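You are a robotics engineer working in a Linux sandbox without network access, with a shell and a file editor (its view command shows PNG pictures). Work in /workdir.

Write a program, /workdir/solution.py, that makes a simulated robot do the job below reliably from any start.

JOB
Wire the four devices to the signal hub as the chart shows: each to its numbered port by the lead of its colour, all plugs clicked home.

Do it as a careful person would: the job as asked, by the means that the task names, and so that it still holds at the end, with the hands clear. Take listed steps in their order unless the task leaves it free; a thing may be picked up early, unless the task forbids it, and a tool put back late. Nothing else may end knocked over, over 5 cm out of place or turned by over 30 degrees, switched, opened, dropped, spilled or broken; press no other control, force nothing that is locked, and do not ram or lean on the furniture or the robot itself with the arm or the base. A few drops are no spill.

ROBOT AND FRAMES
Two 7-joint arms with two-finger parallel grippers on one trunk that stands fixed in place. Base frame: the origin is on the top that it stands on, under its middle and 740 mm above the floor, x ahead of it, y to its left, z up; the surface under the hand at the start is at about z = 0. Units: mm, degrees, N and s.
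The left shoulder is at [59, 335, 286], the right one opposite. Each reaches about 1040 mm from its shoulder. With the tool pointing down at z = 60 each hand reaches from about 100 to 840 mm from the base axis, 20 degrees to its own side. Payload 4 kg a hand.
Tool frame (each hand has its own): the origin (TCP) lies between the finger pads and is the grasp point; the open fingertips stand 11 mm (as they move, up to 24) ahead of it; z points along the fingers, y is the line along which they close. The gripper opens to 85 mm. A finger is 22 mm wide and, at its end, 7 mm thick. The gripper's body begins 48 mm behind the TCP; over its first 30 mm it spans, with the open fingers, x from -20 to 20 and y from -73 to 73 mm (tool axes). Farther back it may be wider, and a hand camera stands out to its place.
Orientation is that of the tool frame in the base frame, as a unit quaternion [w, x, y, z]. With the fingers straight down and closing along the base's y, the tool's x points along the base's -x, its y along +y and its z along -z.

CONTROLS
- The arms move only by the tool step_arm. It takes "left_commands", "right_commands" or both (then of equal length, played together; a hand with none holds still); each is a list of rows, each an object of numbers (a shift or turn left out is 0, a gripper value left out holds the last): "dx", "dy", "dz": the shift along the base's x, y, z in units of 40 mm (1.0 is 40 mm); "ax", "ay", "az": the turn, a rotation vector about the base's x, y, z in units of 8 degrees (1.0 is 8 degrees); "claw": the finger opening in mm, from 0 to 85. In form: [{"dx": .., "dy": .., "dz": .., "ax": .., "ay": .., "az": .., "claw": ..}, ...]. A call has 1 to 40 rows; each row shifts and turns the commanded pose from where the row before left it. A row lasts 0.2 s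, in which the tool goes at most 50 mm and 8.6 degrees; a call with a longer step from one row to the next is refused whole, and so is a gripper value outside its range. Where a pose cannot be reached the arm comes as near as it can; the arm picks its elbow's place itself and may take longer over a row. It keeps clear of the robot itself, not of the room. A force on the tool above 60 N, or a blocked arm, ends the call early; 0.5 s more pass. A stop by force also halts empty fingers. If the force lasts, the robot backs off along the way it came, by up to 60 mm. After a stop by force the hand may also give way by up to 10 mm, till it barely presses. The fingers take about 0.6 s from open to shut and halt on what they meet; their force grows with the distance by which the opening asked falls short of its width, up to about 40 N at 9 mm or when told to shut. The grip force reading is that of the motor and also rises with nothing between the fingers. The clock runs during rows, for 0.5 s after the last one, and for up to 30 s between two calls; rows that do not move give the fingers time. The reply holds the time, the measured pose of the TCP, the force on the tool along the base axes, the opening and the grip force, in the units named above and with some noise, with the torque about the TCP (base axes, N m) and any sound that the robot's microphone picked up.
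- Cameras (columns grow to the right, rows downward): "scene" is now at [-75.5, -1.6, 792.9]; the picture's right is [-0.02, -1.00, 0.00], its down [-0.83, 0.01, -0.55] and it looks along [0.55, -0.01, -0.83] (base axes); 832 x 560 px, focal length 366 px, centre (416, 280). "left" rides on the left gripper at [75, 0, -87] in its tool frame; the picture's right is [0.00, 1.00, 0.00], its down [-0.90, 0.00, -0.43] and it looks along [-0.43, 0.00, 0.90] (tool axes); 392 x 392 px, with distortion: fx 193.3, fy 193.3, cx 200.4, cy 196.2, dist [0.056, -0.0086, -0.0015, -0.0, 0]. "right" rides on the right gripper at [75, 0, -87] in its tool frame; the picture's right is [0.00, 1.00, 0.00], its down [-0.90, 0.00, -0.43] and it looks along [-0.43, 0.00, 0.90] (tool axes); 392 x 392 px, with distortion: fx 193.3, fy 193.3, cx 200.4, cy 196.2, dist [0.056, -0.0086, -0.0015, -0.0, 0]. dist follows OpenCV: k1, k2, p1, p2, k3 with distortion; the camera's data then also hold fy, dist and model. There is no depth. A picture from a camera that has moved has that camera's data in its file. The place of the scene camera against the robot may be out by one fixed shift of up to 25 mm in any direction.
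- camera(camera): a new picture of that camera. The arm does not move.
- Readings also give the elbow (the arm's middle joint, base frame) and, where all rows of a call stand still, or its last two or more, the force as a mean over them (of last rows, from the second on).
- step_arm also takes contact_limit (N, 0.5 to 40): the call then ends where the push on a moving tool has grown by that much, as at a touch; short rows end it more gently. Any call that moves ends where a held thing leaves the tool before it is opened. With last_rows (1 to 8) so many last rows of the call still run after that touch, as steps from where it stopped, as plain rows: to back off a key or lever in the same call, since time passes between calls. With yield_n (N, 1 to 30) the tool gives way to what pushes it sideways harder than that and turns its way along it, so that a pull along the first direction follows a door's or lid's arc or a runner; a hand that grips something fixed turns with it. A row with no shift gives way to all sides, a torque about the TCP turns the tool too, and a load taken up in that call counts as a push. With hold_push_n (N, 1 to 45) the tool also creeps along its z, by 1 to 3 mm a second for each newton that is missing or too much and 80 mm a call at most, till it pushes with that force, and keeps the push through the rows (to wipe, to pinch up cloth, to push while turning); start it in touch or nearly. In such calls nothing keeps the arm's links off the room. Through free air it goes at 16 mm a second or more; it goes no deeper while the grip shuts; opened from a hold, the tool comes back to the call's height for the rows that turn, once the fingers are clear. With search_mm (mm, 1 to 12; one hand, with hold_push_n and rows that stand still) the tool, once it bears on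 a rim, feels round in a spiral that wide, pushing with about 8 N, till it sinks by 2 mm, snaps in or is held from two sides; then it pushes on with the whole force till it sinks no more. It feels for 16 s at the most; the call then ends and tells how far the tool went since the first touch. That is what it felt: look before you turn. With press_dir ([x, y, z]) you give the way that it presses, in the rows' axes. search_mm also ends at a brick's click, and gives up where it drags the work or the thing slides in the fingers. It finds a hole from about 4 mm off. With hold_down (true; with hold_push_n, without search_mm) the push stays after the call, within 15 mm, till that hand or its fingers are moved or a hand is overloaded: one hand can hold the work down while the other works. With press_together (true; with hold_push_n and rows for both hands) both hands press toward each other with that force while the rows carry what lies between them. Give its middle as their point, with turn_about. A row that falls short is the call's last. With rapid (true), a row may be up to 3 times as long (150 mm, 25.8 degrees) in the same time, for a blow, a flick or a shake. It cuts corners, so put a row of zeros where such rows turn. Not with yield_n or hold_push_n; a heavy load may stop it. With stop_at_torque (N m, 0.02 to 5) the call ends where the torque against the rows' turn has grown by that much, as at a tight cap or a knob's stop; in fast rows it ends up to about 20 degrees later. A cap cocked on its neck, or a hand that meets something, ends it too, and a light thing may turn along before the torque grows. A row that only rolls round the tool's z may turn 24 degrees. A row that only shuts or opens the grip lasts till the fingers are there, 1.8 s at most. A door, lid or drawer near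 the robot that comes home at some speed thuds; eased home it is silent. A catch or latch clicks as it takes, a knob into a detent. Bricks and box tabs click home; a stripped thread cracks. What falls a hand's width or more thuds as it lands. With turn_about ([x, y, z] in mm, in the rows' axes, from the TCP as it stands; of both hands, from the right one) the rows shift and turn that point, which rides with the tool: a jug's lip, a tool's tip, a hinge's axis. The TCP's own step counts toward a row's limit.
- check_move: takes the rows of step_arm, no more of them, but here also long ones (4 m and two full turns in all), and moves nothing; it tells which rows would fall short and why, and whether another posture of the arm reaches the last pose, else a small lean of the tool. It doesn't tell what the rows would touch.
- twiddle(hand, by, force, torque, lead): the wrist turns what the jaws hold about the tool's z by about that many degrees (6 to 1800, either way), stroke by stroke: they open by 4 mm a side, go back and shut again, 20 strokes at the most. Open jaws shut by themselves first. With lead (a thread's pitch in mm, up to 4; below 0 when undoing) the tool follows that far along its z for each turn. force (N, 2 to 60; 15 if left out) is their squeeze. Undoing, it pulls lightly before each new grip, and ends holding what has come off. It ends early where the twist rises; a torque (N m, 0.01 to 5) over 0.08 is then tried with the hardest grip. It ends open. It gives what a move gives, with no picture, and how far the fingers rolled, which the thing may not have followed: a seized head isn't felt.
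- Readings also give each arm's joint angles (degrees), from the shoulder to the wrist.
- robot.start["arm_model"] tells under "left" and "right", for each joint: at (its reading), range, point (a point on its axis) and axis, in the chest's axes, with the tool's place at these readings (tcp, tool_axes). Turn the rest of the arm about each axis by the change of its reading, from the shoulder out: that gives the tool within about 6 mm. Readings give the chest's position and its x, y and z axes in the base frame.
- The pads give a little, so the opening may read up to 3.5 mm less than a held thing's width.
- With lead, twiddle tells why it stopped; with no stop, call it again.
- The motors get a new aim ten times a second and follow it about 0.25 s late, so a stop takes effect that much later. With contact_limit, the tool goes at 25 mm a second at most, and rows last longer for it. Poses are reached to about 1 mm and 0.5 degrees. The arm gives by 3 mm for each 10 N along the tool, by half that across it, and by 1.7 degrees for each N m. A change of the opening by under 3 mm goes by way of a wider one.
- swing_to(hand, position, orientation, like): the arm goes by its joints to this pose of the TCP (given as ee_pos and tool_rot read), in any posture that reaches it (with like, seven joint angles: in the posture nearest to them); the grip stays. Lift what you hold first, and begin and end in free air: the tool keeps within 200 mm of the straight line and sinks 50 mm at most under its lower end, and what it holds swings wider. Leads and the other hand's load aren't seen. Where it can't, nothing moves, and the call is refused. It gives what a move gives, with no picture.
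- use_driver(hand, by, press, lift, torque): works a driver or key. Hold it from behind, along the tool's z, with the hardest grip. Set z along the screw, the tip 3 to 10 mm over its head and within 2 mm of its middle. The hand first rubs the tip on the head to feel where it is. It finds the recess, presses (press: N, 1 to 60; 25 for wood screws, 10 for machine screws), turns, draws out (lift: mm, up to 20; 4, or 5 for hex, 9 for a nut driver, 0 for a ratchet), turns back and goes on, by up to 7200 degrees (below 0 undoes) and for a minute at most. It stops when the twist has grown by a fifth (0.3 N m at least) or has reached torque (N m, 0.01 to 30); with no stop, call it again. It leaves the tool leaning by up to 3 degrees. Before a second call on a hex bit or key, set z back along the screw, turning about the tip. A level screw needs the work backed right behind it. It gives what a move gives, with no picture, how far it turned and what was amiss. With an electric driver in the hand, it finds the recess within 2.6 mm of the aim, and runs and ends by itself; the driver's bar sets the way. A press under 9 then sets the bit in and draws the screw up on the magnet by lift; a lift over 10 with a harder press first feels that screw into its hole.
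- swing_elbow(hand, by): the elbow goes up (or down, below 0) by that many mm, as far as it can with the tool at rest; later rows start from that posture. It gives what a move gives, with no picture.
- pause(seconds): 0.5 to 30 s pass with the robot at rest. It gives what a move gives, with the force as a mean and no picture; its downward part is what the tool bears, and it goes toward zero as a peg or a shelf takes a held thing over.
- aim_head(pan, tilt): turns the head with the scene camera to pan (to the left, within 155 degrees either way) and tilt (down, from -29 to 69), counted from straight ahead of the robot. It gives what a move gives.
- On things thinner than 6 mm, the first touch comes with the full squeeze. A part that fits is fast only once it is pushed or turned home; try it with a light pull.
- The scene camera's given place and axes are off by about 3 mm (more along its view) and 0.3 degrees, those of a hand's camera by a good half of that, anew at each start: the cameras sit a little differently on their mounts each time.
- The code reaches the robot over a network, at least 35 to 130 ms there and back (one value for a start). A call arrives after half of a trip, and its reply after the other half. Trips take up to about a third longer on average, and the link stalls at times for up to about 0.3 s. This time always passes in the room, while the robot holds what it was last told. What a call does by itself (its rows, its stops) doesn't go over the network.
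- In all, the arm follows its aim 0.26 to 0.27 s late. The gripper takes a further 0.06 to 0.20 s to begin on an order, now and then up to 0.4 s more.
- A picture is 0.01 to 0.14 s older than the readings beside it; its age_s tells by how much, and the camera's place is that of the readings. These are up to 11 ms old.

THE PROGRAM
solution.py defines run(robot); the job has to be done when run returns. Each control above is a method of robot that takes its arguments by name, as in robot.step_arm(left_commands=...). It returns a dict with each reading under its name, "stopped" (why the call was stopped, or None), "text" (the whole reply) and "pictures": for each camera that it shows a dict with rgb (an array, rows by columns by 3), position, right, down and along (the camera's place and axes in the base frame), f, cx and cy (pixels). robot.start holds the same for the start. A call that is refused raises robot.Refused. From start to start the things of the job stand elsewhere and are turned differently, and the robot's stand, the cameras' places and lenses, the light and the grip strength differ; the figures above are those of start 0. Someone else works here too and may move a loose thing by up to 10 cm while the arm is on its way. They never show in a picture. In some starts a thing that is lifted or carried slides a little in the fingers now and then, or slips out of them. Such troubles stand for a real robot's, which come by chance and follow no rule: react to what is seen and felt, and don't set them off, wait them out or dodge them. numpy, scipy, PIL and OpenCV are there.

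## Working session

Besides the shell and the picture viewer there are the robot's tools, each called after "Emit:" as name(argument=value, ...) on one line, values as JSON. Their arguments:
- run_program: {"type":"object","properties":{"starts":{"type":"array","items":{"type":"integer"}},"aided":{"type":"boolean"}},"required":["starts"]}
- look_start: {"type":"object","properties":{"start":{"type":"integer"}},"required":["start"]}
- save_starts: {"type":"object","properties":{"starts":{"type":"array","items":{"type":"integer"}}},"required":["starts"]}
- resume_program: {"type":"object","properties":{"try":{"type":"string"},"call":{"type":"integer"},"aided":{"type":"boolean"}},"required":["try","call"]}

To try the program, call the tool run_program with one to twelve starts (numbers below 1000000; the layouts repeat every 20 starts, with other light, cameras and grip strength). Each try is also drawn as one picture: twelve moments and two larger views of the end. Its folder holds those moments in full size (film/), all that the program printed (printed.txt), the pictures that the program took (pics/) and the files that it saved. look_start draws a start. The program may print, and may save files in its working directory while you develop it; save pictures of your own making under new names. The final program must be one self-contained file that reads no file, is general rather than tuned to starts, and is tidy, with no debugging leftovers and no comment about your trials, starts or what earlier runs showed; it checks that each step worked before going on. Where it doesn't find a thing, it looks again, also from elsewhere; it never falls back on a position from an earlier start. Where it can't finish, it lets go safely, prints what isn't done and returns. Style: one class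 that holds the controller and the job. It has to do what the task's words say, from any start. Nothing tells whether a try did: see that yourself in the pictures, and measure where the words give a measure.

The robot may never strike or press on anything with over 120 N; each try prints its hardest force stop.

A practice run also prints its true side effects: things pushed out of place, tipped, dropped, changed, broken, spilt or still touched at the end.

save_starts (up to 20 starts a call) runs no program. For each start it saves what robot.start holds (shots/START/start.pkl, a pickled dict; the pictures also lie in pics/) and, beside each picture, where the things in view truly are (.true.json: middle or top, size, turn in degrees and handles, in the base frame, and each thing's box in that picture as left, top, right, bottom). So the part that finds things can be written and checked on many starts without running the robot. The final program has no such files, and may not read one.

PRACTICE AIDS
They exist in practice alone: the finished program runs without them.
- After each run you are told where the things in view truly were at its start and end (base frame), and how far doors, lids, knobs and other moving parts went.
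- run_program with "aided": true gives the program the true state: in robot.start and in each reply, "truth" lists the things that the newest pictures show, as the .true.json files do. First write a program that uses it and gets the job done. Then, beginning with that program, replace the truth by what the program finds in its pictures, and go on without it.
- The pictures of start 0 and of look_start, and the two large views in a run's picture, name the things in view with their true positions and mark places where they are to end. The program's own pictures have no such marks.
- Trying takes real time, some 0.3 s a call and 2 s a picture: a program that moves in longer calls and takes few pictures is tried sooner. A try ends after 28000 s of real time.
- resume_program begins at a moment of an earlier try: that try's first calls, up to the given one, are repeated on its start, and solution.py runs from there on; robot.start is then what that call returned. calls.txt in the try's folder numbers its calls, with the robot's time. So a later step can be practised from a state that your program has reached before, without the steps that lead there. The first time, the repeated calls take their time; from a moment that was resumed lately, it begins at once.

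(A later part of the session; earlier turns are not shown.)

```bash
cd /workdir/dev; cat p3_chart.py p4_plugs.py
```

```text
    # ------------------------------------------------------------------ reading the chart

    def lettering(self, pics, socket, z, width):
        """The print on a fixture's front, z above a socket: bright on black, cut to its size."""
        pic = self.squarest(pics, socket)
        grid = plane_grid(socket + z * UP, heading(self.yaw + 90), -UP, width, 19, 0.4)
        grey = sample(pic, pic["rgb"].astype(np.float32), grid).mean(2)
        ink = grey - np.median(np.vstack([grey[:4], grey[-4:]]))
        ink *= np.sign(ink.mean())
        rows, columns = np.nonzero(ink > 0.45 * np.percentile(ink, 99))
        (top, bottom), (left, right) = np.percentile([rows, columns], [0.5, 99.5], axis=1).T.astype(int)
        return ink[max(top - 3, 0):bottom + 4, max(left - 5, 0):right + 6]

    @staticmethod
    def likeness(patch, lettering):
        """How well some part of a patch, a third as high as it, matches the lettering."""
        best = 0.0
        for share, stretch in itertools.product(np.geomspace(0.3, 0.8, 14), (0.86, 0.93, 1.0, 1.07, 1.15)):
            scale = share * len(patch) / len(lettering)
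            template = cv2.resize(lettering, None, fx=scale * stretch, fy=scale, interpolation=cv2.INTER_AREA)
            if template.shape[1] <= patch.shape[1]:
                best = max(best, float(cv2.matchTemplate(patch, template, cv2.TM_CCOEFF_NORMED).max()))
        return best

    def pair_up(self, patches, letterings):
        """For each patch the number of the lettering that it shows, or None if that isn't plain."""
        scores = np.array([[self.likeness(patch, lettering) for lettering in letterings] for patch in patches])
        dbg(np.round(scores * 100))
        orders = sorted(itertools.permutations(range(4)), key=lambda order: -scores[range(4), order].sum())
        best, next_best = scores[range(4), orders[0]], scores[range(4), orders[1]]
        plain = (np.sort(best)[:2] > (0.45, 0.65)).all() and best.sum() - next_best.sum() > 0.12
        return orders[0] if plain else None

    def chart_lines(self, pic, middle):
        """The chart about u = middle seen squarely, a pixel to the mm, and the two ends of each coloured line."""
        slope = np.cos(np.radians(30)) * UP - np.sin(np.radians(30)) * heading(self.yaw)
        grid = plane_grid(self.bench(-200, middle, 120), heading(self.yaw + 90), -slope, 800, 300, 1.0)
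        rgb = sample(pic, pic["rgb"].astype(np.float32), grid) + 1.0
        paper = np.percentile(rgb[60:240, 280:520].reshape(-1, 3), 70, axis=0).astype(np.float32)
        hue, saturation, value = cv2.split(cv2.cvtColor(rgb / paper, cv2.COLOR_RGB2HSV))
        ends = {}
        for colour, own in HUES.items():
            mask = (abs(wrap(hue - own)) < 28) & (saturation > 0.2) & (value > 0.25)
            labels, count = ndimage.label(cv2.morphologyEx(mask.astype(np.uint8), cv2.MORPH_CLOSE, disc(4)))
            parts = [np.argwhere(labels == k)[:, ::-1] for k in range(1, count + 1)]
            lines = [part for part in parts if 150 < np.ptp(part[:, 0]) < 300 and len(part) < 14 * np.ptp(part[:, 0])
                     and np.median(saturation[part[:, 1], part[:, 0]]) > 0.25]
            if len(lines) == 1:
                xs = np.array([lines[0][:, 0].min(), lines[0][:, 0].max()])
                ends[colour] = np.column_stack([xs, np.polyval(np.polyfit(*lines[0].T, 1), xs)])
        return rgb.mean(2), ends

    def decipher(self, grey, ends, names, numbers):
        """The wiring that the chart's lines show; empty if that isn't plain."""
        along = np.mean([right - left for left, right in ends.values()], 0)

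        def patch(middle, width):
            points = plane_grid(middle, along, along[::-1] * [-1, 1], width, 0.21, 0.004).astype(np.float32)
            return cv2.remap(grey, points[..., 0], points[..., 1], cv2.INTER_LINEAR)
        devices = self.pair_up([-patch(left - 0.29 * along, 0.66) for left, _ in ends.values()], names)
        ports = self.pair_up([patch(right + 0.13 * along, 0.22) for _, right in ends.values()], numbers)
        if devices is None or ports is None:
            return {}
        return {colour: (4 + device, port) for colour, device, port in zip(ends, devices, ports)}

    def read_chart(self, pics):
        """Follow each line of the chart to a name and a number, and match these with the fixtures' own."""
        numbers = [self.lettering(pics, socket, 25, 26) for socket in self.sockets[:4]]
        names = [self.lettering(pics, socket, -27, 2 * half - 5)
                 for socket, (_, half) in zip(self.sockets[4:], self.widths[1:])]
        middle = -20.0
        for aside, distance in ((0, 340), (0, 310), (-110, 340), (110, 340), (0, 370), (0, 280)):
            u = middle + aside
            pic = self.look_from([self.view_pose(self.bench(-200, u, 120), self.yaw + turn, lean, distance, 13)
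                                  for turn in (0, 15, -15) for lean in (30, 20)])
            grey, ends = self.chart_lines(pic, u) if pic else (None, {})
            if ends:
                middle = u + np.mean(list(ends.values()), (0, 1))[0] - grey.shape[1] / 2 - 30
            if len(ends) == len(HUES):
                self.wiring = self.decipher(grey, ends, names, numbers)
            if self.wiring:
                return
        raise RuntimeError("the chart could not be read")

    # ------------------------------------------------------------------ finding plugs

    def analyse(self, pic, close_up=False):
        """The picture with how much each pixel has each lead's colour, and with the pixels that count.

        The fixtures, two of which have a lead's colour, don't count, except behind a plug in the hand.
        """
        rgb = pic["rgb"].astype(np.float32) + 1.0
        patch = plane_grid(self.bench(130, 0, 0), heading(self.yaw + 90), heading(self.yaw), 900, 240, 6.0)
        table = sample(pic, rgb, patch).reshape(-1, 3)
        table = table[(table.min(1) > 50) & (table.min(1) > 0.6 * table.max(1))]
        white = np.median(table, 0) if len(table) > 30 else np.array([162.0, 150.0, 132.0])
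        balanced = rgb / white.astype(np.float32)
        unclipped = np.where(rgb > 245, balanced.max(2, keepdims=True), balanced)
        hue, saturation, value = cv2.split(cv2.cvtColor(unclipped, cv2.COLOR_RGB2HSV))
        pale, dark = (0.3, 0.04) if close_up else (0.15, 0.14)
        pale -= 0.15 * close_up * np.clip((rgb[..., 0] - 215) / 25, 0, 1) * (hue < 90)   # bright yellow washes out
        strength = np.clip((saturation - pale) / 0.33, 0, 1) * np.clip((value - dark) / (0.6 * dark), 0, 1)
        colours = {name: strength * np.clip((30 - abs(wrap(hue - own))) / 8, 0, 1) for name, own in HUES.items()}
        hidden = np.zeros(hue.shape, np.uint8)
        for u, half in [] if close_up else self.widths:
            corners = project(pic, np.array([self.bench(n, u + side * (half + 1), z) for n in (0.5, -30, -70)
                                             for side in (-1, 0, 1) for z in (0, 40, 84)]))
            corners = corners[~np.isnan(corners[:, 0])]
            if len(corners) > 2:
                cv2.fillConvexPoly(hidden, cv2.convexHull(np.round(corners).astype(np.int32)), 1)
        return dict(pic, balanced=balanced, colours=colours,
                    open=((hidden == 0) & (value > 1.15 * dark)).astype(np.float32))

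    @staticmethod
    def without(pics, plugs):
        """The pictures with the pixels of these plugs left out of account."""
        def masked(pic):
            hidden = np.zeros(pic["open"].shape, np.uint8)
            for corners in (outline(pic, plug, piece) for plug in plugs for piece in (BODY, BOOT)):
                if corners is not None:
                    cv2.fillConvexPoly(hidden, np.round(corners).astype(np.int32), 1)
            return dict(pic, open=pic["open"] * (1 - hidden))
        return [masked(pic) for pic in pics]

    @staticmethod
    def fit_plug(pics, plug, moves, spreads):
        """Shift and turn a plug till its outline fits the pictures.

        moves gives the plug for a vector of numbers, and spreads the size that each is likely to have.
        """
        views = []
        for pic in pics:
            centre = project(pic, plug.p)
            scale = pic["f"] / max((plug.p - pic["position"]) @ pic["along"], 40.0)
            if not (0 < centre[0] < 392 and 0 < centre[1] < 392):
                continue
            low, high = np.clip([centre - 35 * scale, centre + 35 * scale], 0, 391).astype(int)
            pixels = np.mgrid[low[0]:high[0] + 1, low[1]:high[1] + 1].reshape(2, -1).T
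            near = np.min([outline_distance(pic, plug, piece, pixels) for piece in (BODY, BOOT, COLLAR)], 0)
            pixels = pixels[near < 5 * scale + 1.5]
            at = (pixels[:, 1], pixels[:, 0])
            others = np.max([image[at] for name, image in pic["colours"].items() if name != plug.colour], 0)
            if pic["open"][at].mean() > 0.45:
                views.append((pic, pixels, pic["colours"][plug.colour][at],
                              pic["open"][at] * (1 - 0.8 * others), scale))
        if not views:
            return plug._replace(match=0.0)

        def drawn(pic, pixels, guess, bleed):
            def cover(*pieces):
                distance = np.min([outline_distance(pic, guess, piece, pixels) for piece in pieces], 0)
                return np.clip(0.5 + (bleed - distance) / 1.8, 0, 1)
            if (pic["position"] - guess.p) @ guess.axis > BODY[1][0]:
                return np.minimum(cover(BODY, BOOT, STUB), np.clip(1 + bleed / 0.9 - cover(COLLAR), 0, 1))
            return cover(BODY, BOOT, STUB)

        def misfit(values):
            guess = moves(values[:-1])
            return np.concatenate([(drawn(pic, pixels, guess, values[-1]) - seen) * weight * 2.5 / max(scale, 1.0)
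                                   for pic, pixels, seen, weight, scale in views] + [values / spreads])

        def slopes(values):
            here = misfit(values)
            return np.column_stack([(misfit(values + 0.15 * one) - here) / 0.15 for one in np.eye(len(values))])

        spreads = np.append(spreads, 2.0)   # the last number is how far the colour bleeds past the outline
        values = least_squares(misfit, np.zeros(len(spreads)), slopes, x_scale=spreads, max_nfev=12, xtol=3e-3).x
        plug = moves(values[:-1])
        shared = either = 0.0
        for pic, pixels, seen, weight, _ in views:
            model = drawn(pic, pixels, plug, np.clip(values[-1], -0.7, 1.0))
            shared += (np.minimum(model, seen) * weight).sum()
            either += (np.maximum(model, seen) * weight).sum() + 0.3 * (model * (1 - weight)).sum()
        return plug._replace(match=shared / max(either, 1.0))

    def fit_level(self, pics, plug):
        """Fit a plug's place and heading; its height and pitch stay."""
        def moves(v):
            return plug._replace(p=plug.p + [v[0], v[1], 0],
                                 axis=pointing(bearing(plug.axis) + v[2], pitch_of(plug.axis)))
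        return self.fit_plug(pics, plug, moves, [8.0, 8.0, 25.0])

    def fit_resting(self, pics, plug):
        """Fit a plug whose nose is on the table, while the cable may hold its tail up."""
        def moves(v):
            dip = np.radians(v[3] - pitch_of(plug.axis))
            z = max(place * np.sin(dip) + radius * np.cos(dip) for place, radius in (COLLAR[1], NOSE[1]))
            return plug._replace(p=np.append(plug.p[:2] + v[:2], z),
                                 axis=pointing(bearing(plug.axis) + v[2], -np.degrees(dip)))
        return self.fit_plug(pics, plug, moves, [8.0, 8.0, 25.0, 15.0])

    def fit_free(self, pics, plug):
        def moves(v):
            return plug._replace(p=plug.p + v[:3],
                                 axis=pointing(bearing(plug.axis) + v[3], pitch_of(plug.axis) + v[4]))
        return self.fit_plug(pics, plug, moves, [8.0, 8.0, 4.0, 25.0, 8.0])

    @staticmethod
    def front_edge(pic, plug):
        """How far ahead of its place in plug the picture shows the body's front edge; None if it shows no body."""
        side = unit(np.cross(pic["position"] - plug.p, plug.axis))
        strip = plane_grid(plug.p + 7.2 * np.cross(plug.axis, side), side, -plug.axis, 16, 48, 0.25)

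        def profile(image):
            without_gloss = cv2.morphologyEx(sample(pic, image, strip), cv2.MORPH_CLOSE, np.ones((1, 33)))
            return without_gloss[:, 22:43].mean(1) > 0.5
        own = profile(pic["colours"][plug.colour])
        labels, count = ndimage.label(profile(np.max(list(pic["colours"].values()), 0)))
        for k in range(1, count + 1):
            run = np.flatnonzero((labels == k) & own)
            if len(run) > 55:
                chroma = np.ptp(sample(pic, pic["balanced"], strip)[:, 22:43].mean(1), axis=1)
                rise = ndimage.gaussian_filter1d(chroma, 3, order=1)
                first = max(run[0] - 14, 0)
                return 24 - (first + rise[first:run[0] + 7].argmax()) / 4 - BODY[1][0]
        return None

    @staticmethod
    def colour_share(pics, colour, points, least=1):
        """How much the pictures, counted as at least so many, show a colour at a grid of points."""
        sights = np.array([sample(pic, pic["open"], points) > 0.5 for pic in pics])
        values = np.array([sample(pic, pic["colours"][colour], points) for pic in pics])
        return (values * sights).sum(0) / np.maximum(sights.sum(0), least)

    def guess_plugs(self, pics, colour, middle, reach):
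        """Ways in which a plug may lie flat within reach of middle, the likeliest first."""
        # Along the axis the body, the boot and the cable have the colour; beside and ahead there is none.
        probes = np.array([(-9, 0, 1), (9, 0, 1), (-9, 5, 0.5), (-9, -5, 0.5), (9, 5, 0.5), (9, -5, 0.5),
                           (-16, 0, 1), (-20, 0, 1), (-25, 0, 0.7), (19, 0, -1), (25, 0, -1),
                           (0, 13, -0.4), (0, -13, -0.4), (-20, 9, -0.4), (-20, -9, -0.4)])
        places = plane_grid(middle, heading(0), heading(90), 2 * reach + 1, 2 * reach + 1, 2.0).reshape(-1, 3)
        guesses = []
        for yaw in range(0, 360, 10):
            points = places[:, None] + probes[:, :1] * heading(yaw) + probes[:, 1:2] * heading(yaw + 90)
            scores = self.colour_share(pics, colour, points) @ probes[:, 2]
            guesses += [Plug(colour, places[k], heading(yaw), scores[k] / 7) for k in np.argsort(-scores)[:40]]
        return sorted(guesses, key=lambda guess: -guess.match)

    def thick_spots(self, pic, colour):
        """Places on the table where a picture shows more of a colour than a cable's width."""
        grid = plane_grid(self.bench(150, 0, PLUG_RADIUS), heading(self.yaw + 90), heading(self.yaw), 1100, 440, 1.0)
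        mask = (sample(pic, pic["colours"][colour] * pic["open"], grid) > 0.5).astype(np.uint8)
        mask = cv2.morphologyEx(cv2.morphologyEx(mask, cv2.MORPH_CLOSE, disc(1)), cv2.MORPH_OPEN, disc(5))
        labels, count = ndimage.label(mask)
        parts = [grid[labels == k] for k in range(1, count + 1)]
        spots = [part.mean(0) for part in parts if 90 < len(part) < 1600]
        return [spot for spot in spots if (abs(project(pic, spot) - 196) < 188).all()]

    def fit_lie(self, pics, plug):
        """The plainest lie of a plug that the pictures bear out: flat, with its tail up, or off the table."""
        low = self.fit_resting(pics, self.fit_resting(pics, plug))
        if pitch_of(low.axis) > -4:
            flat = Plug(low.colour, np.append(low.p[:2], PLUG_RADIUS), heading(bearing(low.axis)))
            low = self.fit_level(pics, flat)
        free = self.fit_free(pics, plug) if low.match < 0.85 else low
        return free if free.match > low.match + 0.05 and free.p[2] > PLUG_RADIUS else low

    def fit_loose(self, pics, pic, colour, spot):
        """The plug that pic shows at spot; the other pictures tell how far along that sight line it is."""
        first, *rest = self.guess_plugs([pic], colour, spot, 4)
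        rivals = [guess for guess in rest if guess.axis @ first.axis < 0.45 and guess.match > first.match - 0.22]
        seen = max((self.fit_level([pic], guess) for guess in [first] + rivals[:1]), key=lambda plug: plug.match)
        flat = self.fit_level(pics, seen)
        if flat.match > 0.85 or seen.match < 0.5:
            return flat
        line = seen.p - pic["position"]
        points = seen.p + np.arange(0, 70, 2.0)[:, None, None] * line / line[2]
        body = points + np.arange(-9, 10, 3.0)[:, None] * seen.axis
        agreement = sum(sample(view, view["colours"][colour] * view["open"], body).mean(1) for view in pics)
        best = np.argmax(ndimage.uniform_filter1d(agreement, 7) - 0.004 * np.arange(len(points)))
        return max(flat, self.fit_lie(pics, seen._replace(p=points[best, 0])), key=lambda plug: plug.match)

    def fit_twins(self, pics, plug):
        """The best fit of two plugs that lie close together about where plug seems to be."""
        guesses = self.guess_plugs(pics, plug.colour, np.append(plug.p[:2], PLUG_RADIUS), 36)
        a = guesses[0]
        b = next((guess for guess in guesses if np.linalg.norm(guess.p - a.p) > 14), a)
        for _ in range(4):
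            a, b = b, self.fit_level(self.without(pics, [b]), a)
        return sorted([a, b], key=lambda twin: -twin.match)

    def loose_plugs(self, pics):
        """The plugs that the pictures show lying loose."""
        plugs = []
        for colour in self.wiring:
            seated = [plug for plug in self.seated_plugs() if plug.colour == colour]
            found = []
            for pic in pics if len(seated) < 2 else []:
                for spot in self.thick_spots(pic, colour):
                    known = seated + [plug for plug in found if plug.match > 0.8]
                    if all(outline_distance(pic, plug, BODY, project(pic, [spot]))[0] > 2 for plug in known):
                        found.append(self.fit_loose(pics, pic, colour, spot))
            kept = []
            for plug in sorted(found, key=lambda plug: -plug.match):
                if plug.match > 0.5 and all(np.linalg.norm(plug.p - other.p) > 13 for other in kept + seated):
                    kept.append(plug)
            if kept and not seated and (len(kept) == 1 or kept[1].match < 0.75):
                twins = self.fit_twins(pics, kept[0])
                dbg('  twins', [(np.round(self.local(t.p)), round(t.match, 2)) for t in kept + twins])
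                if twins[1].match > 0.6 and np.linalg.norm(twins[0].p - twins[1].p) > 13:
                    kept = twins
            plugs += kept[:2 - len(seated)]
        return plugs

    def look_over_table(self, attempt):
        """Three pictures of the table from above; each attempt takes them from other places."""
        n, spread, turn = ((120, 150, 0), (70, 220, 20), (170, 90, -20))[attempt % 3]
        side = 1 if self.hand and self.local(self.measured().p)[1] > 0 else -1
        pics = [self.look_from([self.view_pose(self.bench(n, u, 0), self.yaw + turn + more, lean + less, distance, 10)
                                for more in (0, 25, -25, 45, -45) for less in (0, -10, 10)])
                for u, lean, distance in ((side * spread, 3, 290), (0, 17, 330), (-side * spread, 3, 290))]
        return [self.analyse(pic) for pic in pics if pic is not None]

    def find_table_end(self, pics):
        """How far in front of the row the table gives way to the floor."""
        grid = plane_grid(self.bench(310, 0, 0), heading(self.yaw + 90), heading(self.yaw), 400, 300, 1.0)
        views = np.array([sample(pic, pic["balanced"], grid).mean(2) for pic in pics])
        brightness = np.ma.median(np.ma.masked_equal(np.hstack(views), 0), axis=1).filled(0)
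        return self.local(grid[ndimage.gaussian_filter1d(brightness, 3, order=1).argmin(), 0])[0]

    def check_sockets(self, attempt):
        """Look at all sockets from above and note which hold their plug. Returns the plugs that stand out."""
        turn = (0, 20, -20)[attempt % 3]
        places = [self.u_of(socket) for socket in range(8)]
        middles = [np.mean([u for u in places if np.sign(round(u / 200)) == side]) for side in (-1, 0, 1)]
        if self.hand and self.local(self.measured().p)[1] > 0:
            middles.reverse()
        pics = [self.look_from([self.view_pose(self.bench(SEATED_N, u, SOCKET_Z), self.yaw + turn + more, 0, 300, 15)
                                for more in (0, 30, -30)]) for u in middles]
        pics = [self.analyse(pic, close_up=True) for pic in pics if pic is not None]
        if not pics:
            return []
        homes = {socket: self.in_socket(colour, socket) for colour, ends in self.wiring.items() for socket in ends}
        edges = {socket: self.front_edge(min(pics, key=lambda pic: np.linalg.norm(pic["position"] - home.p)), home)
                 for socket, home in homes.items()}
        edges = {socket: edge for socket, edge in edges.items() if edge is not None and -13 < edge < 5}
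        usual = np.clip(np.median([*edges.values(), 0.5]), -0.5, 1.5)    # takes out the cameras' own offset
        dbg('   sockets', round(usual, 2), {k: float(e) for k, e in sorted(edges.items())})
        self.seated = {socket: homes[socket].colour for socket, edge in edges.items()
                       if usual - edge < (1.2, 2.5, 3.0)[self.presses[socket] % 3]}
        return [(homes[socket]._replace(p=homes[socket].p + edge * homes[socket].axis), socket)
                for socket, edge in edges.items() if socket not in self.seated]
```

```bash
cd /workdir/dev; cat p5_plan.py
```

```text
    # ------------------------------------------------------------------ planning a pick

    @staticmethod
    def hand_shape(opening):
        """Points on the outside of a hand and its camera, in the tool frame."""
        half = opening / 2
        sections = [(FINGERTIP, 11, half + 7), (12, 11, half + 8), (0, 11, half + 10), (-12, 12, half + 13),
                    (-19, 14, half + 25), (-26, 14, half + 33), (-40, 14, half + 38), (-55, 20, 61),
                    (-70, 20, 67), (-85, 20, 56)]
        points = [(a * x, b * y, z) for z, x, y in sections for a in (-1, 0, 1) for b in (-1, -0.7, 0.7, 1)]
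        points += [(radius * np.cos(a), radius * np.sin(a), z) for a in np.radians(np.arange(0, 360, 30))
                   for z, radius in ((-80, 38), (-110, 39), (-140, 42), (-170, 47), (-210, 47))]
        points += itertools.product((58, 92), (-17, 17), (-78, -115))
        points += itertools.product((45, 75), (-45, 0, 45), (-150, -180))
        return np.array(points, float)

    def clearance(self, poses, opening, plugs=()):
        """How far the hand, in any of the poses, keeps from the fixtures and from these plugs."""
        shape = self.hand_shape(opening)
        points = np.vstack([shape @ tool_axes(pose).T + pose.p for pose in poses])
        local = self.local(points)
        boxes = [((-80, -self.widths[0][1], 0), (0, self.widths[0][1], 90))]
        for u, half in self.widths[1:]:
            boxes += [((-80, u - half, 0), (0, u + half, 138)), ((-55, u - 23, 0), (-8, u + 23, 225))]
        gaps = []
        for low, high in boxes:
            outside = np.maximum(low - local, local - high)
            gaps.append((np.linalg.norm(np.maximum(outside, 0), axis=1) + np.minimum(outside.max(1), 0)).min())
        for plug in plugs:
            along = np.clip((points - plug.p) @ plug.axis, -12, 26)
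            gaps.append(np.linalg.norm(points - plug.p - along[:, None] * plug.axis, axis=1).min() - PLUG_RADIUS)
        return min(gaps)

    def swept_clearance(self, hand, poses, opening):
        return self.clearance(self.route(hand, poses), opening)

    def in_socket(self, colour, socket):
        return Plug(colour, self.sockets[socket] + SEATED_N * heading(self.yaw), -heading(self.yaw))

    def seated_plugs(self):
        return [self.in_socket(colour, socket) for socket, colour in self.seated.items()]

    def obstacles(self, plugs):
        """These plugs, the seated ones, and the stiff cable behind each of those."""
        seated = self.seated_plugs()
        return plugs + seated + [plug._replace(p=plug.p - 22 * plug.axis) for plug in seated]

    def grasp_clearance(self, pose, opening, obstacles):
        """How far the hand keeps from obstacles while it comes down to a pose; below 0 if it would shut on one."""
        shut = self.clearance([pose], 10, obstacles)
        if shut < 0:
            return shut
        return self.clearance([self.backed_off(pose, back) for back in (0, 15, 40, 70)], opening, obstacles)

    @staticmethod
    def in_tool(plug, pose):
        axes = tool_axes(pose)
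        return plug._replace(p=(plug.p - pose.p) @ axes, axis=plug.axis @ axes)

    @staticmethod
    def in_base(held, pose):
        axes = tool_axes(pose)
        return held._replace(p=pose.p + axes @ held.p, axis=axes @ held.axis)

    @staticmethod
    def grasp_pose(plug, lean=20, roll=0, opening=32, along=0, skew=0):
        """The pose with the plug's axis as deep between the pads as the table allows, and that depth."""
        pose = Pose(plug.p + along * plug.axis, bearing(-plug.axis) + skew, lean, roll)
        axes = tool_axes(pose)
        corner = 11 * abs(axes[2, 0]) + (opening / 2 + 7) * abs(axes[2, 1])
        depth = min((pose.p[2] - 1.3 - corner) / -axes[2, 2], 9.0)
        return pose._replace(p=pose.p - (FINGERTIP - depth) * axes[:, 2]), depth

    def gripped(self, plug, pose):
        """The plug in the tool's frame, once the closing pads have centred it and turned it into line."""
        yaw = pose.yaw + 180 * (plug.axis @ heading(pose.yaw) < 0)
        held = self.in_tool(plug._replace(axis=pointing(yaw, pitch_of(plug.axis))), pose)
        return held._replace(p=held.p * [1, 0, 1], axis=unit(held.axis * [1, 0, 1]))

    @staticmethod
    def holding_at(held, goal, back=0.0, up=0.0):
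        """The pose that has the held plug at goal, or so far back along its axis and up from there."""
        sense = np.sign(held.axis[0])
        pose = Pose(goal.p - back * goal.axis + up * UP, bearing(sense * goal.axis), -sense * pitch_of(held.axis))
        return pose._replace(p=pose.p - tool_axes(pose) @ held.p)

    def carry_way(self, grasp, held, goal, socket):
        """The poses from a grasp to a place in front of the socket or, with none, just above goal.

        The plug first comes out from under the sockets, and far enough for the hand to turn.
        """
        def at_least(pose, n):
            return pose._replace(p=pose.p + max(n - self.local(pose.p)[0], 0) * heading(self.yaw))
        drawn = self.backed_off(grasp, 19)
        if socket is None:
            return [drawn, self.holding_at(held, goal, 0, 19)]
        over = self.holding_at(held, goal, 36, CARRY_Z - SOCKET_Z)
        lifted = at_least(drawn, 85 + 0.8 * max(abs(wrap(grasp.yaw - self.yaw)) - 90, 0))
        return [drawn, at_least(drawn, 75), self.raised(lifted._replace(roll=0.0), over.p[2]), over,
                self.holding_at(held, goal, 24)]

    @staticmethod
    def occupancy(pics, points):
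        """For a grid of points and each colour: how much all pictures that show a point agree on that colour."""
        sights = np.array([sample(pic, pic["open"], points) for pic in pics]) > 0.5
        shown = np.array([sample(pic, np.dstack(list(pic["colours"].values())), points) for pic in pics])
        return np.where(sights[..., None], shown, 1.0).min(0) * sights.any(0)[..., None]

    def cables_in_way(self, pics, colour, pose, opening):
        """How much of the fingers' way down the lead of this colour may take up, and how much the others."""
        if not pics:
            return 0.0, 0.0
        x, y, z = np.meshgrid(np.arange(-11, 12, 2.0), np.linspace(-1, 1, 23) * (opening / 2 + 7),
                              FINGERTIP - np.arange(0, 64, 2.5), indexing="ij")
        points = (np.stack([x, y, z], -1) @ tool_axes(pose).T + pose.p).reshape(-1, z.shape[2], 3)
        beside = (abs(y) > 13).reshape(points.shape[:2]) & (points[..., 2] < 9)
        taken, own = self.occupancy(pics, points), list(HUES).index(colour)
        return (taken[..., own] * beside).mean(0).max(), np.delete(taken, own, 2).max(2).mean(0).max()

    def nose_crossed(self, pics, plug):
        """True if a cable lies across a plug's nose, on which it would ride into the socket."""
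        points = plane_grid(plug.p + 20 * plug.axis + 18 * UP, plug.axis, UP, 34, 26, 1.0)
        taken = self.occupancy(pics, points)
        own = list(HUES).index(plug.colour)
        taken[8:, :, own] = taken[:, :19, own] = 0    # there the plug's own body may show behind the points
        return cv2.blur(taken, (2, 2)).max() > 0.5

    def grasps(self, plug, for_socket):
        """The ways to grasp a plug as (cost, pose, opening), the plainest first."""
        leans = (20, 14, 27, 34, 40) + (() if for_socket else (5,))
        styles = [(roll, opening, along, 0) for roll in (0, 7, -7, 14, -14) for opening in (32, 25)
                  for along in (0, -5, 6)]
        skews = (15, -15, 30, -30) + (() if for_socket else (45, -45))
        styles += [(roll, 25 + abs(skew) / 2, 2, skew) for roll in (0, 7, -7) for skew in skews]
        options = []
        for lean, (roll, opening, along, skew), flip in itertools.product(leans, styles, (0, 180)[:2 - for_socket]):
            pose, depth = self.grasp_pose(plug, lean, roll, opening, along, skew + flip)
            if depth > 0.5 - 3.0 * np.sin(np.radians(lean)):
                options.append((abs(lean - 20) / 10 + abs(roll) / 6 + max(32 - opening, 0) / 14 + abs(along) / 8
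                                + abs(skew) / (8 if for_socket else 15) + flip / 180, pose, opening))
        return sorted(options, key=lambda option: option[0])

    def plan_pick(self, plug, goals, socket, others, pics, hands=HANDS):
        """The best way to take a plug to one of the goals, given as (cost, goal) from the best on; or None.

        Another lead between the fingers would be dragged along: that matters less on a short way.
        """
        obstacles = self.obstacles(others)
        best, limit = None, np.inf
        for cost, pose, opening in self.grasps(plug, socket is not None):
            if cost + goals[0][0] >= limit:
                break
            gap = self.grasp_clearance(pose, opening, obstacles)
            cost += max(7 - gap, 0) ** 2 / 10
            if gap < 0 or cost + goals[0][0] >= limit:
                continue
            own, strange = self.cables_in_way(pics, plug.colour, pose, opening)
            cost += 25 * own + (25 if socket is None else 90) * strange
            held = self.gripped(plug, pose)
            for (extra, goal), hand in itertools.product(goals, hands):
                home = self.holding_at(held, goal)
                long_way_round = abs(self.turn_between(hand, pose, home)) > 180
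                total = cost + extra + 0.7 * (hand != self.hand) + 10 * long_way_round
                if total >= limit or self.clearance([home], 30) < 2:
                    continue
                way = [pose, *self.carry_way(pose, held, goal, socket), home]
                room = self.room(hand, [self.backed_off(pose, 70), *way])
                total += max(14 - room, 0) / 4
                if room > 0 and total < limit and self.swept_clearance(hand, way, 16) > 0:
                    best, limit = Pick(total, hand, pose, opening, plug, goal, socket), total
        return best

    # ------------------------------------------------------------------ choosing what to do next

    def u_of(self, socket):
        return self.local(self.sockets[socket])[1]

    def overhang(self, sockets, point):
        """From 0 to 1: how much a lead that is plugged into these one or two sockets will hang over a point."""
        low, high = min(map(self.u_of, sockets)), max(map(self.u_of, sockets))
        apex = (75 + np.sqrt(max((CABLE_LENGTH - 80) ** 2 - (high - low) ** 2, 0)) / 2, (low + high) / 2)
        corners = np.array([(20, low), (75, low), apex, (75, high), (20, high)])
        arch = np.vstack([np.linspace(a, b, 20) for a, b in zip(corners, corners[1:])])
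        place = self.local(point)[:2]
        near = np.exp(-(np.linalg.norm(arch - place, axis=1).min() / 38) ** 2)
        return max(near, 0.25 * (low < place[1] < high and place[0] < apex[0]))

    def exposure(self, plug):
        """How much the other leads that have one end in will hang over a plug, once they have both."""
        return sum(self.overhang(ends, plug.p) for colour, ends in self.wiring.items()
                   if colour != plug.colour and (ends[0] in self.seated) != (ends[1] in self.seated))

    def choices(self, plug, others):
        """The sockets for a loose plug as (drawback, socket), the one that leaves no loop in the lead first.

        A lead had best go into its device first, above all if its other plug might end under the hub's
        ports. It should not be strung over plugs that are still to be taken, nor across their way.
        """
        device, port = self.wiring[plug.colour]
        mates = [other for other in others if other.colour == plug.colour]
        strangers = [other for other in others if other.colour != plug.colour]
        hub_first = 7 + 7 * any(self.local(mate.p)[0] < 70 for mate in mates)
        outbound = [(self.local(other.p)[1], self.u_of(self.wiring[other.colour][0])) for other in strangers
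                    if not any(end in self.seated for end in self.wiring[other.colour])]
        options = []
        for socket, other_end in ((device, port), (port, device)):
            strung = [socket, other_end] if other_end in self.seated else [socket]
            drawback = ((5 + 3 * len(strung)) * sum(self.overhang(strung, other.p) for other in strangers)
                        + 2.5 * sum(min(way) < self.u_of(socket) < max(way) for way in outbound))
            if other_end not in self.seated:
                drawback += 1 + (300 - abs(self.u_of(device))) / 60 + hub_first * (socket == port)
            span = self.u_of(other_end) - self.u_of(socket)
            looped = any(side_of(plug, mate) * span > 0 for mate in mates)
            if socket not in self.seated:
                options.append((looped, drawback + looped * abs(span) / 16, socket))
        return [option[1:] for option in sorted(options)]

    def better_spots(self, plug, others, pics, trouble):
        """Places nearby from which a plug gets to its socket with much less trouble, as (cost, spot), the best first.

        The lead's other plug may be drawn along its own axis on the way, and is to stay on its side.
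        A lead with one end in tends to spring back, most of all along its cable or where it did before.
        """
        goal = self.in_socket(plug.colour, self.choices(plug, others)[0][1])
        anchors = [self.sockets[end] for end in self.wiring[plug.colour] if end in self.seated]
        mates = [other for other in others if other.colour == plug.colour]
        spots = []
        for distance, way, turn in itertools.product((35, 60, 95), range(0, 360, 45), (0, 35, -35, 70, -70)):
            spot = Plug(plug.colour, np.append((plug.p + distance * heading(self.yaw + way))[:2], PLUG_RADIUS),
                        heading(bearing(plug.axis) + turn))
            n, u, _ = self.local(spot.p)
            if (not (45 < n < self.table_end - 45 and abs(u) < 330)
                    or any(np.linalg.norm(spot.p - end) > 320 for end in anchors)
                    or any(side_of(mate, plug) != side_of(mate, spot) for mate in mates[:1])):
                continue
            pose, _ = self.grasp_pose(spot)
            home = self.holding_at(self.gripped(spot, pose), goal)
            room = max(min(self.posture(hand, step)[0] for step in (self.raised(pose, 120), home)) for hand in HANDS)
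            drawn = [mate._replace(p=mate.p + share * (spot.p - plug.p) @ mate.axis * mate.axis)
                     for mate in mates for share in (0.5, 1.0)]
            gap = self.grasp_clearance(pose, 40, self.obstacles(others + drawn))
            cost = max(10 - room, 0) / 2 + max(12 - gap, 0) / 2 + 8 * self.exposure(spot)
            if gap > 0 and cost < trouble - 3:
                cost += 60 * self.cables_in_way(pics, plug.colour, pose, 44)[1]
            if gap > 0 and cost < trouble - 3:
                effort = distance / 60 + abs(turn) / 100 + abs(wrap(pose.yaw - self.yaw)) / 120
                effort += sum(4 * max(unit(spot.p - plug.p) @ futile, 0) ** 4
                              for futile in [-plug.axis] + self.shifts[plug.colour] if anchors)
                spots.append(((cost + effort) / 2, spot))
        return sorted(spots, key=lambda option: option[0])[:20]

    def cable_points(self, pics, colour):
        """Places where the pictures show a lead's cable on or just over the table, as (clearness, point, yaw)."""
        yaws = np.arange(0, 180, 6)
        rays = np.array([np.outer(np.arange(-14, 15, 2), heading(yaw)) for yaw in yaws])
        for z in (CABLE_RADIUS, 9, 16, 23):
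            grid = plane_grid(self.bench(self.table_end / 2, 0, z), heading(self.yaw + 90), heading(self.yaw),
                              900, self.table_end - 30, 1.0)
            ridge = cv2.GaussianBlur(self.colour_share(pics, colour, grid, 2), (0, 0), 1.5)
            for point in grid[(ridge == cv2.dilate(ridge, disc(4))) & (ridge > 0.4)]:
                support = self.colour_share(pics, colour, point + rays, 2).mean(1)
                if support.max() > (0.5 if z == CABLE_RADIUS else 0.75):
                    yield support.max(), point, yaws[support.argmax()]

    def plan_drag(self, colour, near, shift, plugs, pics):
        """The best way to take a lead by its cable near a point and to shift it; or None."""
        obstacles = self.obstacles(plugs)
        places = [(np.linalg.norm(point - near) / 15 + point[2] / 12 + 3 * (1 - clearness), point, yaw)
                  for clearness, point, yaw in self.cable_points(pics, colour)
                  if all(np.linalg.norm(point - plug.p) > 38 for plug in plugs)]
        best, limit = None, np.inf
        for (cost, point, yaw), flip, lean in itertools.product(sorted(places, key=lambda place: place[0]),
                                                                (0, 180), (0, 10)):
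            if cost >= limit:
                break
            pose = Pose(np.append(point[:2], CABLE_RADIUS), yaw + flip, lean)
            pose = self.backed_off(pose, FINGERTIP - CABLE_RADIUS + 11 * np.sin(np.radians(lean)))
            lifted = self.raised(pose, pose.p[2] + 25)
            n, u, z = self.local(lifted.p + shift)
            way = [lifted, lifted._replace(p=self.bench(min(n, self.table_end - 35), u, z))]
            if self.grasp_clearance(pose, 24, obstacles) < 3 or self.clearance(way, 4) < 3:
                continue
            cost += lean / 10 + 25 * sum(self.cables_in_way(pics, colour, pose, 24))
            for hand in HANDS:
                total = cost + 0.7 * (hand != self.hand)
                if total < limit and self.room(hand, [self.raised(pose, 170), pose, *way]) > 6:
                    best, limit = Drag(total, hand, pose, 24, colour, way), total
        return best

    def crossing(self, pics, colour):
        """Where along the row a lead hangs over the table's edge, or None."""
        grid = plane_grid(self.bench(self.table_end + 3, 0, 5), heading(self.yaw + 90), UP, 1000, 36, 1.0)
        share = cv2.GaussianBlur(self.colour_share(pics, colour, grid, 2), (0, 0), 1.0)
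        return self.local(grid.reshape(-1, 3)[share.argmax()])[1] if share.max() > 0.55 else None

    def plan_rescue(self, colour, pics):
        """A way to fetch back a lead that hangs over the table's edge; or None.

        The cable is taken just beyond the edge and lifted till its plug is over the table. It is then
        laid down to one side, so that the plug trails toward the socket that it is meant for.
        """
        u = self.crossing(pics, colour)
        if u is None:
            return None
        first, last = sorted(self.wiring[colour], key=lambda end: end not in self.seated)
        root = self.u_of(first) if first in self.seated else u
        side = np.sign(self.u_of(last) - self.u_of(first))
        options = []
        for sense, aside, turn, flip, lean, hand in itertools.product((1, -1), (150, 110), (80, 40, 0), (0, 180),
                                                                      (0, 14, 22, 30), HANDS):
            beyond = self.table_end + 17 + lean / 6
            places = ((beyond, u, -5, 0), (beyond, u, 45, 0), (self.table_end - 35, (u + root) / 2, 170, 0),
                      (110, root + sense * 60, 235, 0), (110, root - sense * aside / 2, 190, turn / 2),
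                      (125, root - sense * aside, 50, turn))
            leans = np.array([1, 1, 1, 0.7, 0.5, 0.3]) * (lean if flip else -lean)
            pose, *way = [Pose(self.bench(*place), self.yaw + flip + sense * yaw, inward)
                          for (*place, yaw), inward in zip(places, leans)]
            room = self.room(hand, [self.backed_off(pose, 70), pose, *way])
            if room > 0 and self.swept_clearance(hand, way, 4) > 5:
                cost = ((150 - aside) / 30 + 3 * (sense != side) + (80 - turn) / 40 + lean / 8
                        + max(8 - room, 0) / 2 + 0.7 * (hand != self.hand))
                options.append(Drag(cost, hand, pose, 40, colour, way))
        return min(options, key=lambda option: option.cost, default=None)

    def misses_of(self, plug):
        return sum(miss.colour == plug.colour and np.linalg.norm(miss.p - plug.p) < 20 for miss in self.misses)

    def doubt(self, plug):
        """The drawback of going for a plug that is poorly seen, or that was missed where it lies."""
        return 10 * max(0.8 - plug.match, 0) + 4 * self.misses_of(plug) ** 2

    def ways_aside(self, plug, spots, others, pics):
        """Ways to get a plug to one of the spots, by itself or by its cable, as (drawback, way or None)."""
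        if not spots:
            return []
        again = 3 * len(self.shifts[plug.colour])
        pick = self.plan_pick(plug, spots, None, others, pics)
        ways = [(3 + again + self.doubt(plug), pick)]
        if not pick or pick.cost + self.doubt(plug) > 4:
            shift = (spots[0][1].p - plug.p) * [1, 1, 0]
            ways.append((7 + again + spots[0][0], self.plan_drag(plug.colour, plug.p - 45 * plug.axis,
                                                                 shift + 20 * unit(shift), others + [plug], pics)))
        return ways

    def remedies(self, plug, others, pics, trouble):
        """Ways to make a plug easier to take: it goes to a better spot, or its mate makes room for that."""
        ways = self.ways_aside(plug, self.better_spots(plug, others, pics, trouble), others, pics)
        mate = next((other for other in others if other.colour == plug.colour), None)
        if mate is None or any(way and way.cost < 4 for _, way in ways):
            return ways
        strangers = [other for other in others if other is not mate]
        spots = self.better_spots(plug, strangers, pics, trouble)
        wanted = spots and self.plan_pick(plug, spots, None, strangers, [])
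        if wanted:
            spots = self.better_spots(mate, strangers + [plug, wanted.goal], pics, 8)
            ways += [(drawback + 1, way) for drawback, way in self.ways_aside(mate, spots, strangers + [plug], pics)]
        return ways

    def next_step(self, plugs, pics):
        """The best thing to do next: a plug into a socket, or a lead to a better place on the table; or None."""
        on_table = Counter(plug.colour for plug in plugs + self.seated_plugs()
                           if self.local(plug.p)[0] < self.table_end)
        options = [(3 * len(self.shifts[colour]) - 6, self.plan_rescue(colour, pics))
                   for colour in self.wiring if on_table[colour] < 2]
        for plug in plugs:
            others = [other for other in plugs if other is not plug]
            choices = self.choices(plug, others)
            picks = [self.plan_pick(plug, [(0, self.in_socket(plug.colour, socket))], socket, others, pics)
                     for _, socket in choices]
            options += [(drawback + self.doubt(plug), pick) for (drawback, _), pick in zip(choices, picks)]
            trouble = 8 * self.exposure(plug) + 7 * self.misses_of(plug)
            mate_first = choices[0][1] < 4 and any(other.colour == plug.colour for other in others)
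            if not mate_first:
                trouble += 0.7 * picks[0].cost if picks[0] else 20
            remedies = self.remedies(plug, others, pics, trouble) if trouble > 6 else []
            dbg('   option', plug.colour, np.round(self.local(plug.p)), [(s, round(float(d), 1), p and round(float(p.cost), 1)) for (d, s), p in zip(choices, picks)], 'trouble', round(trouble, 1), [(round(float(d), 1), p and (type(p).__name__, round(float(p.cost), 1))) for d, p in remedies])
            options += remedies
        ways = [way._replace(cost=way.cost + drawback) for drawback, way in options if way]
        return min((way for way in ways if way.cost < 50), key=lambda way: way.cost, default=None)

    def blind_drag(self, plugs, pics):
        """A way to draw a lead out from the row, where a plug that can't be seen or taken most likely is; or None."""
        for tries, colour in sorted((len(self.shifts[colour]), colour) for colour in self.open_colours()):
            places = [plug.p for plug in plugs if plug.colour == colour]
            near = places[0] if places else self.bench(0, self.u_of(self.wiring[colour][tries % 2]), 0)
            way = (45, -45, 80, -80, 0)[tries % 5] * np.sign(self.u_of(self.wiring[colour][0]))
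            drag = tries < 14 and self.plan_drag(colour, near, 85 * heading(self.yaw + way), plugs, pics)
            if drag:
                return drag
        return None
```

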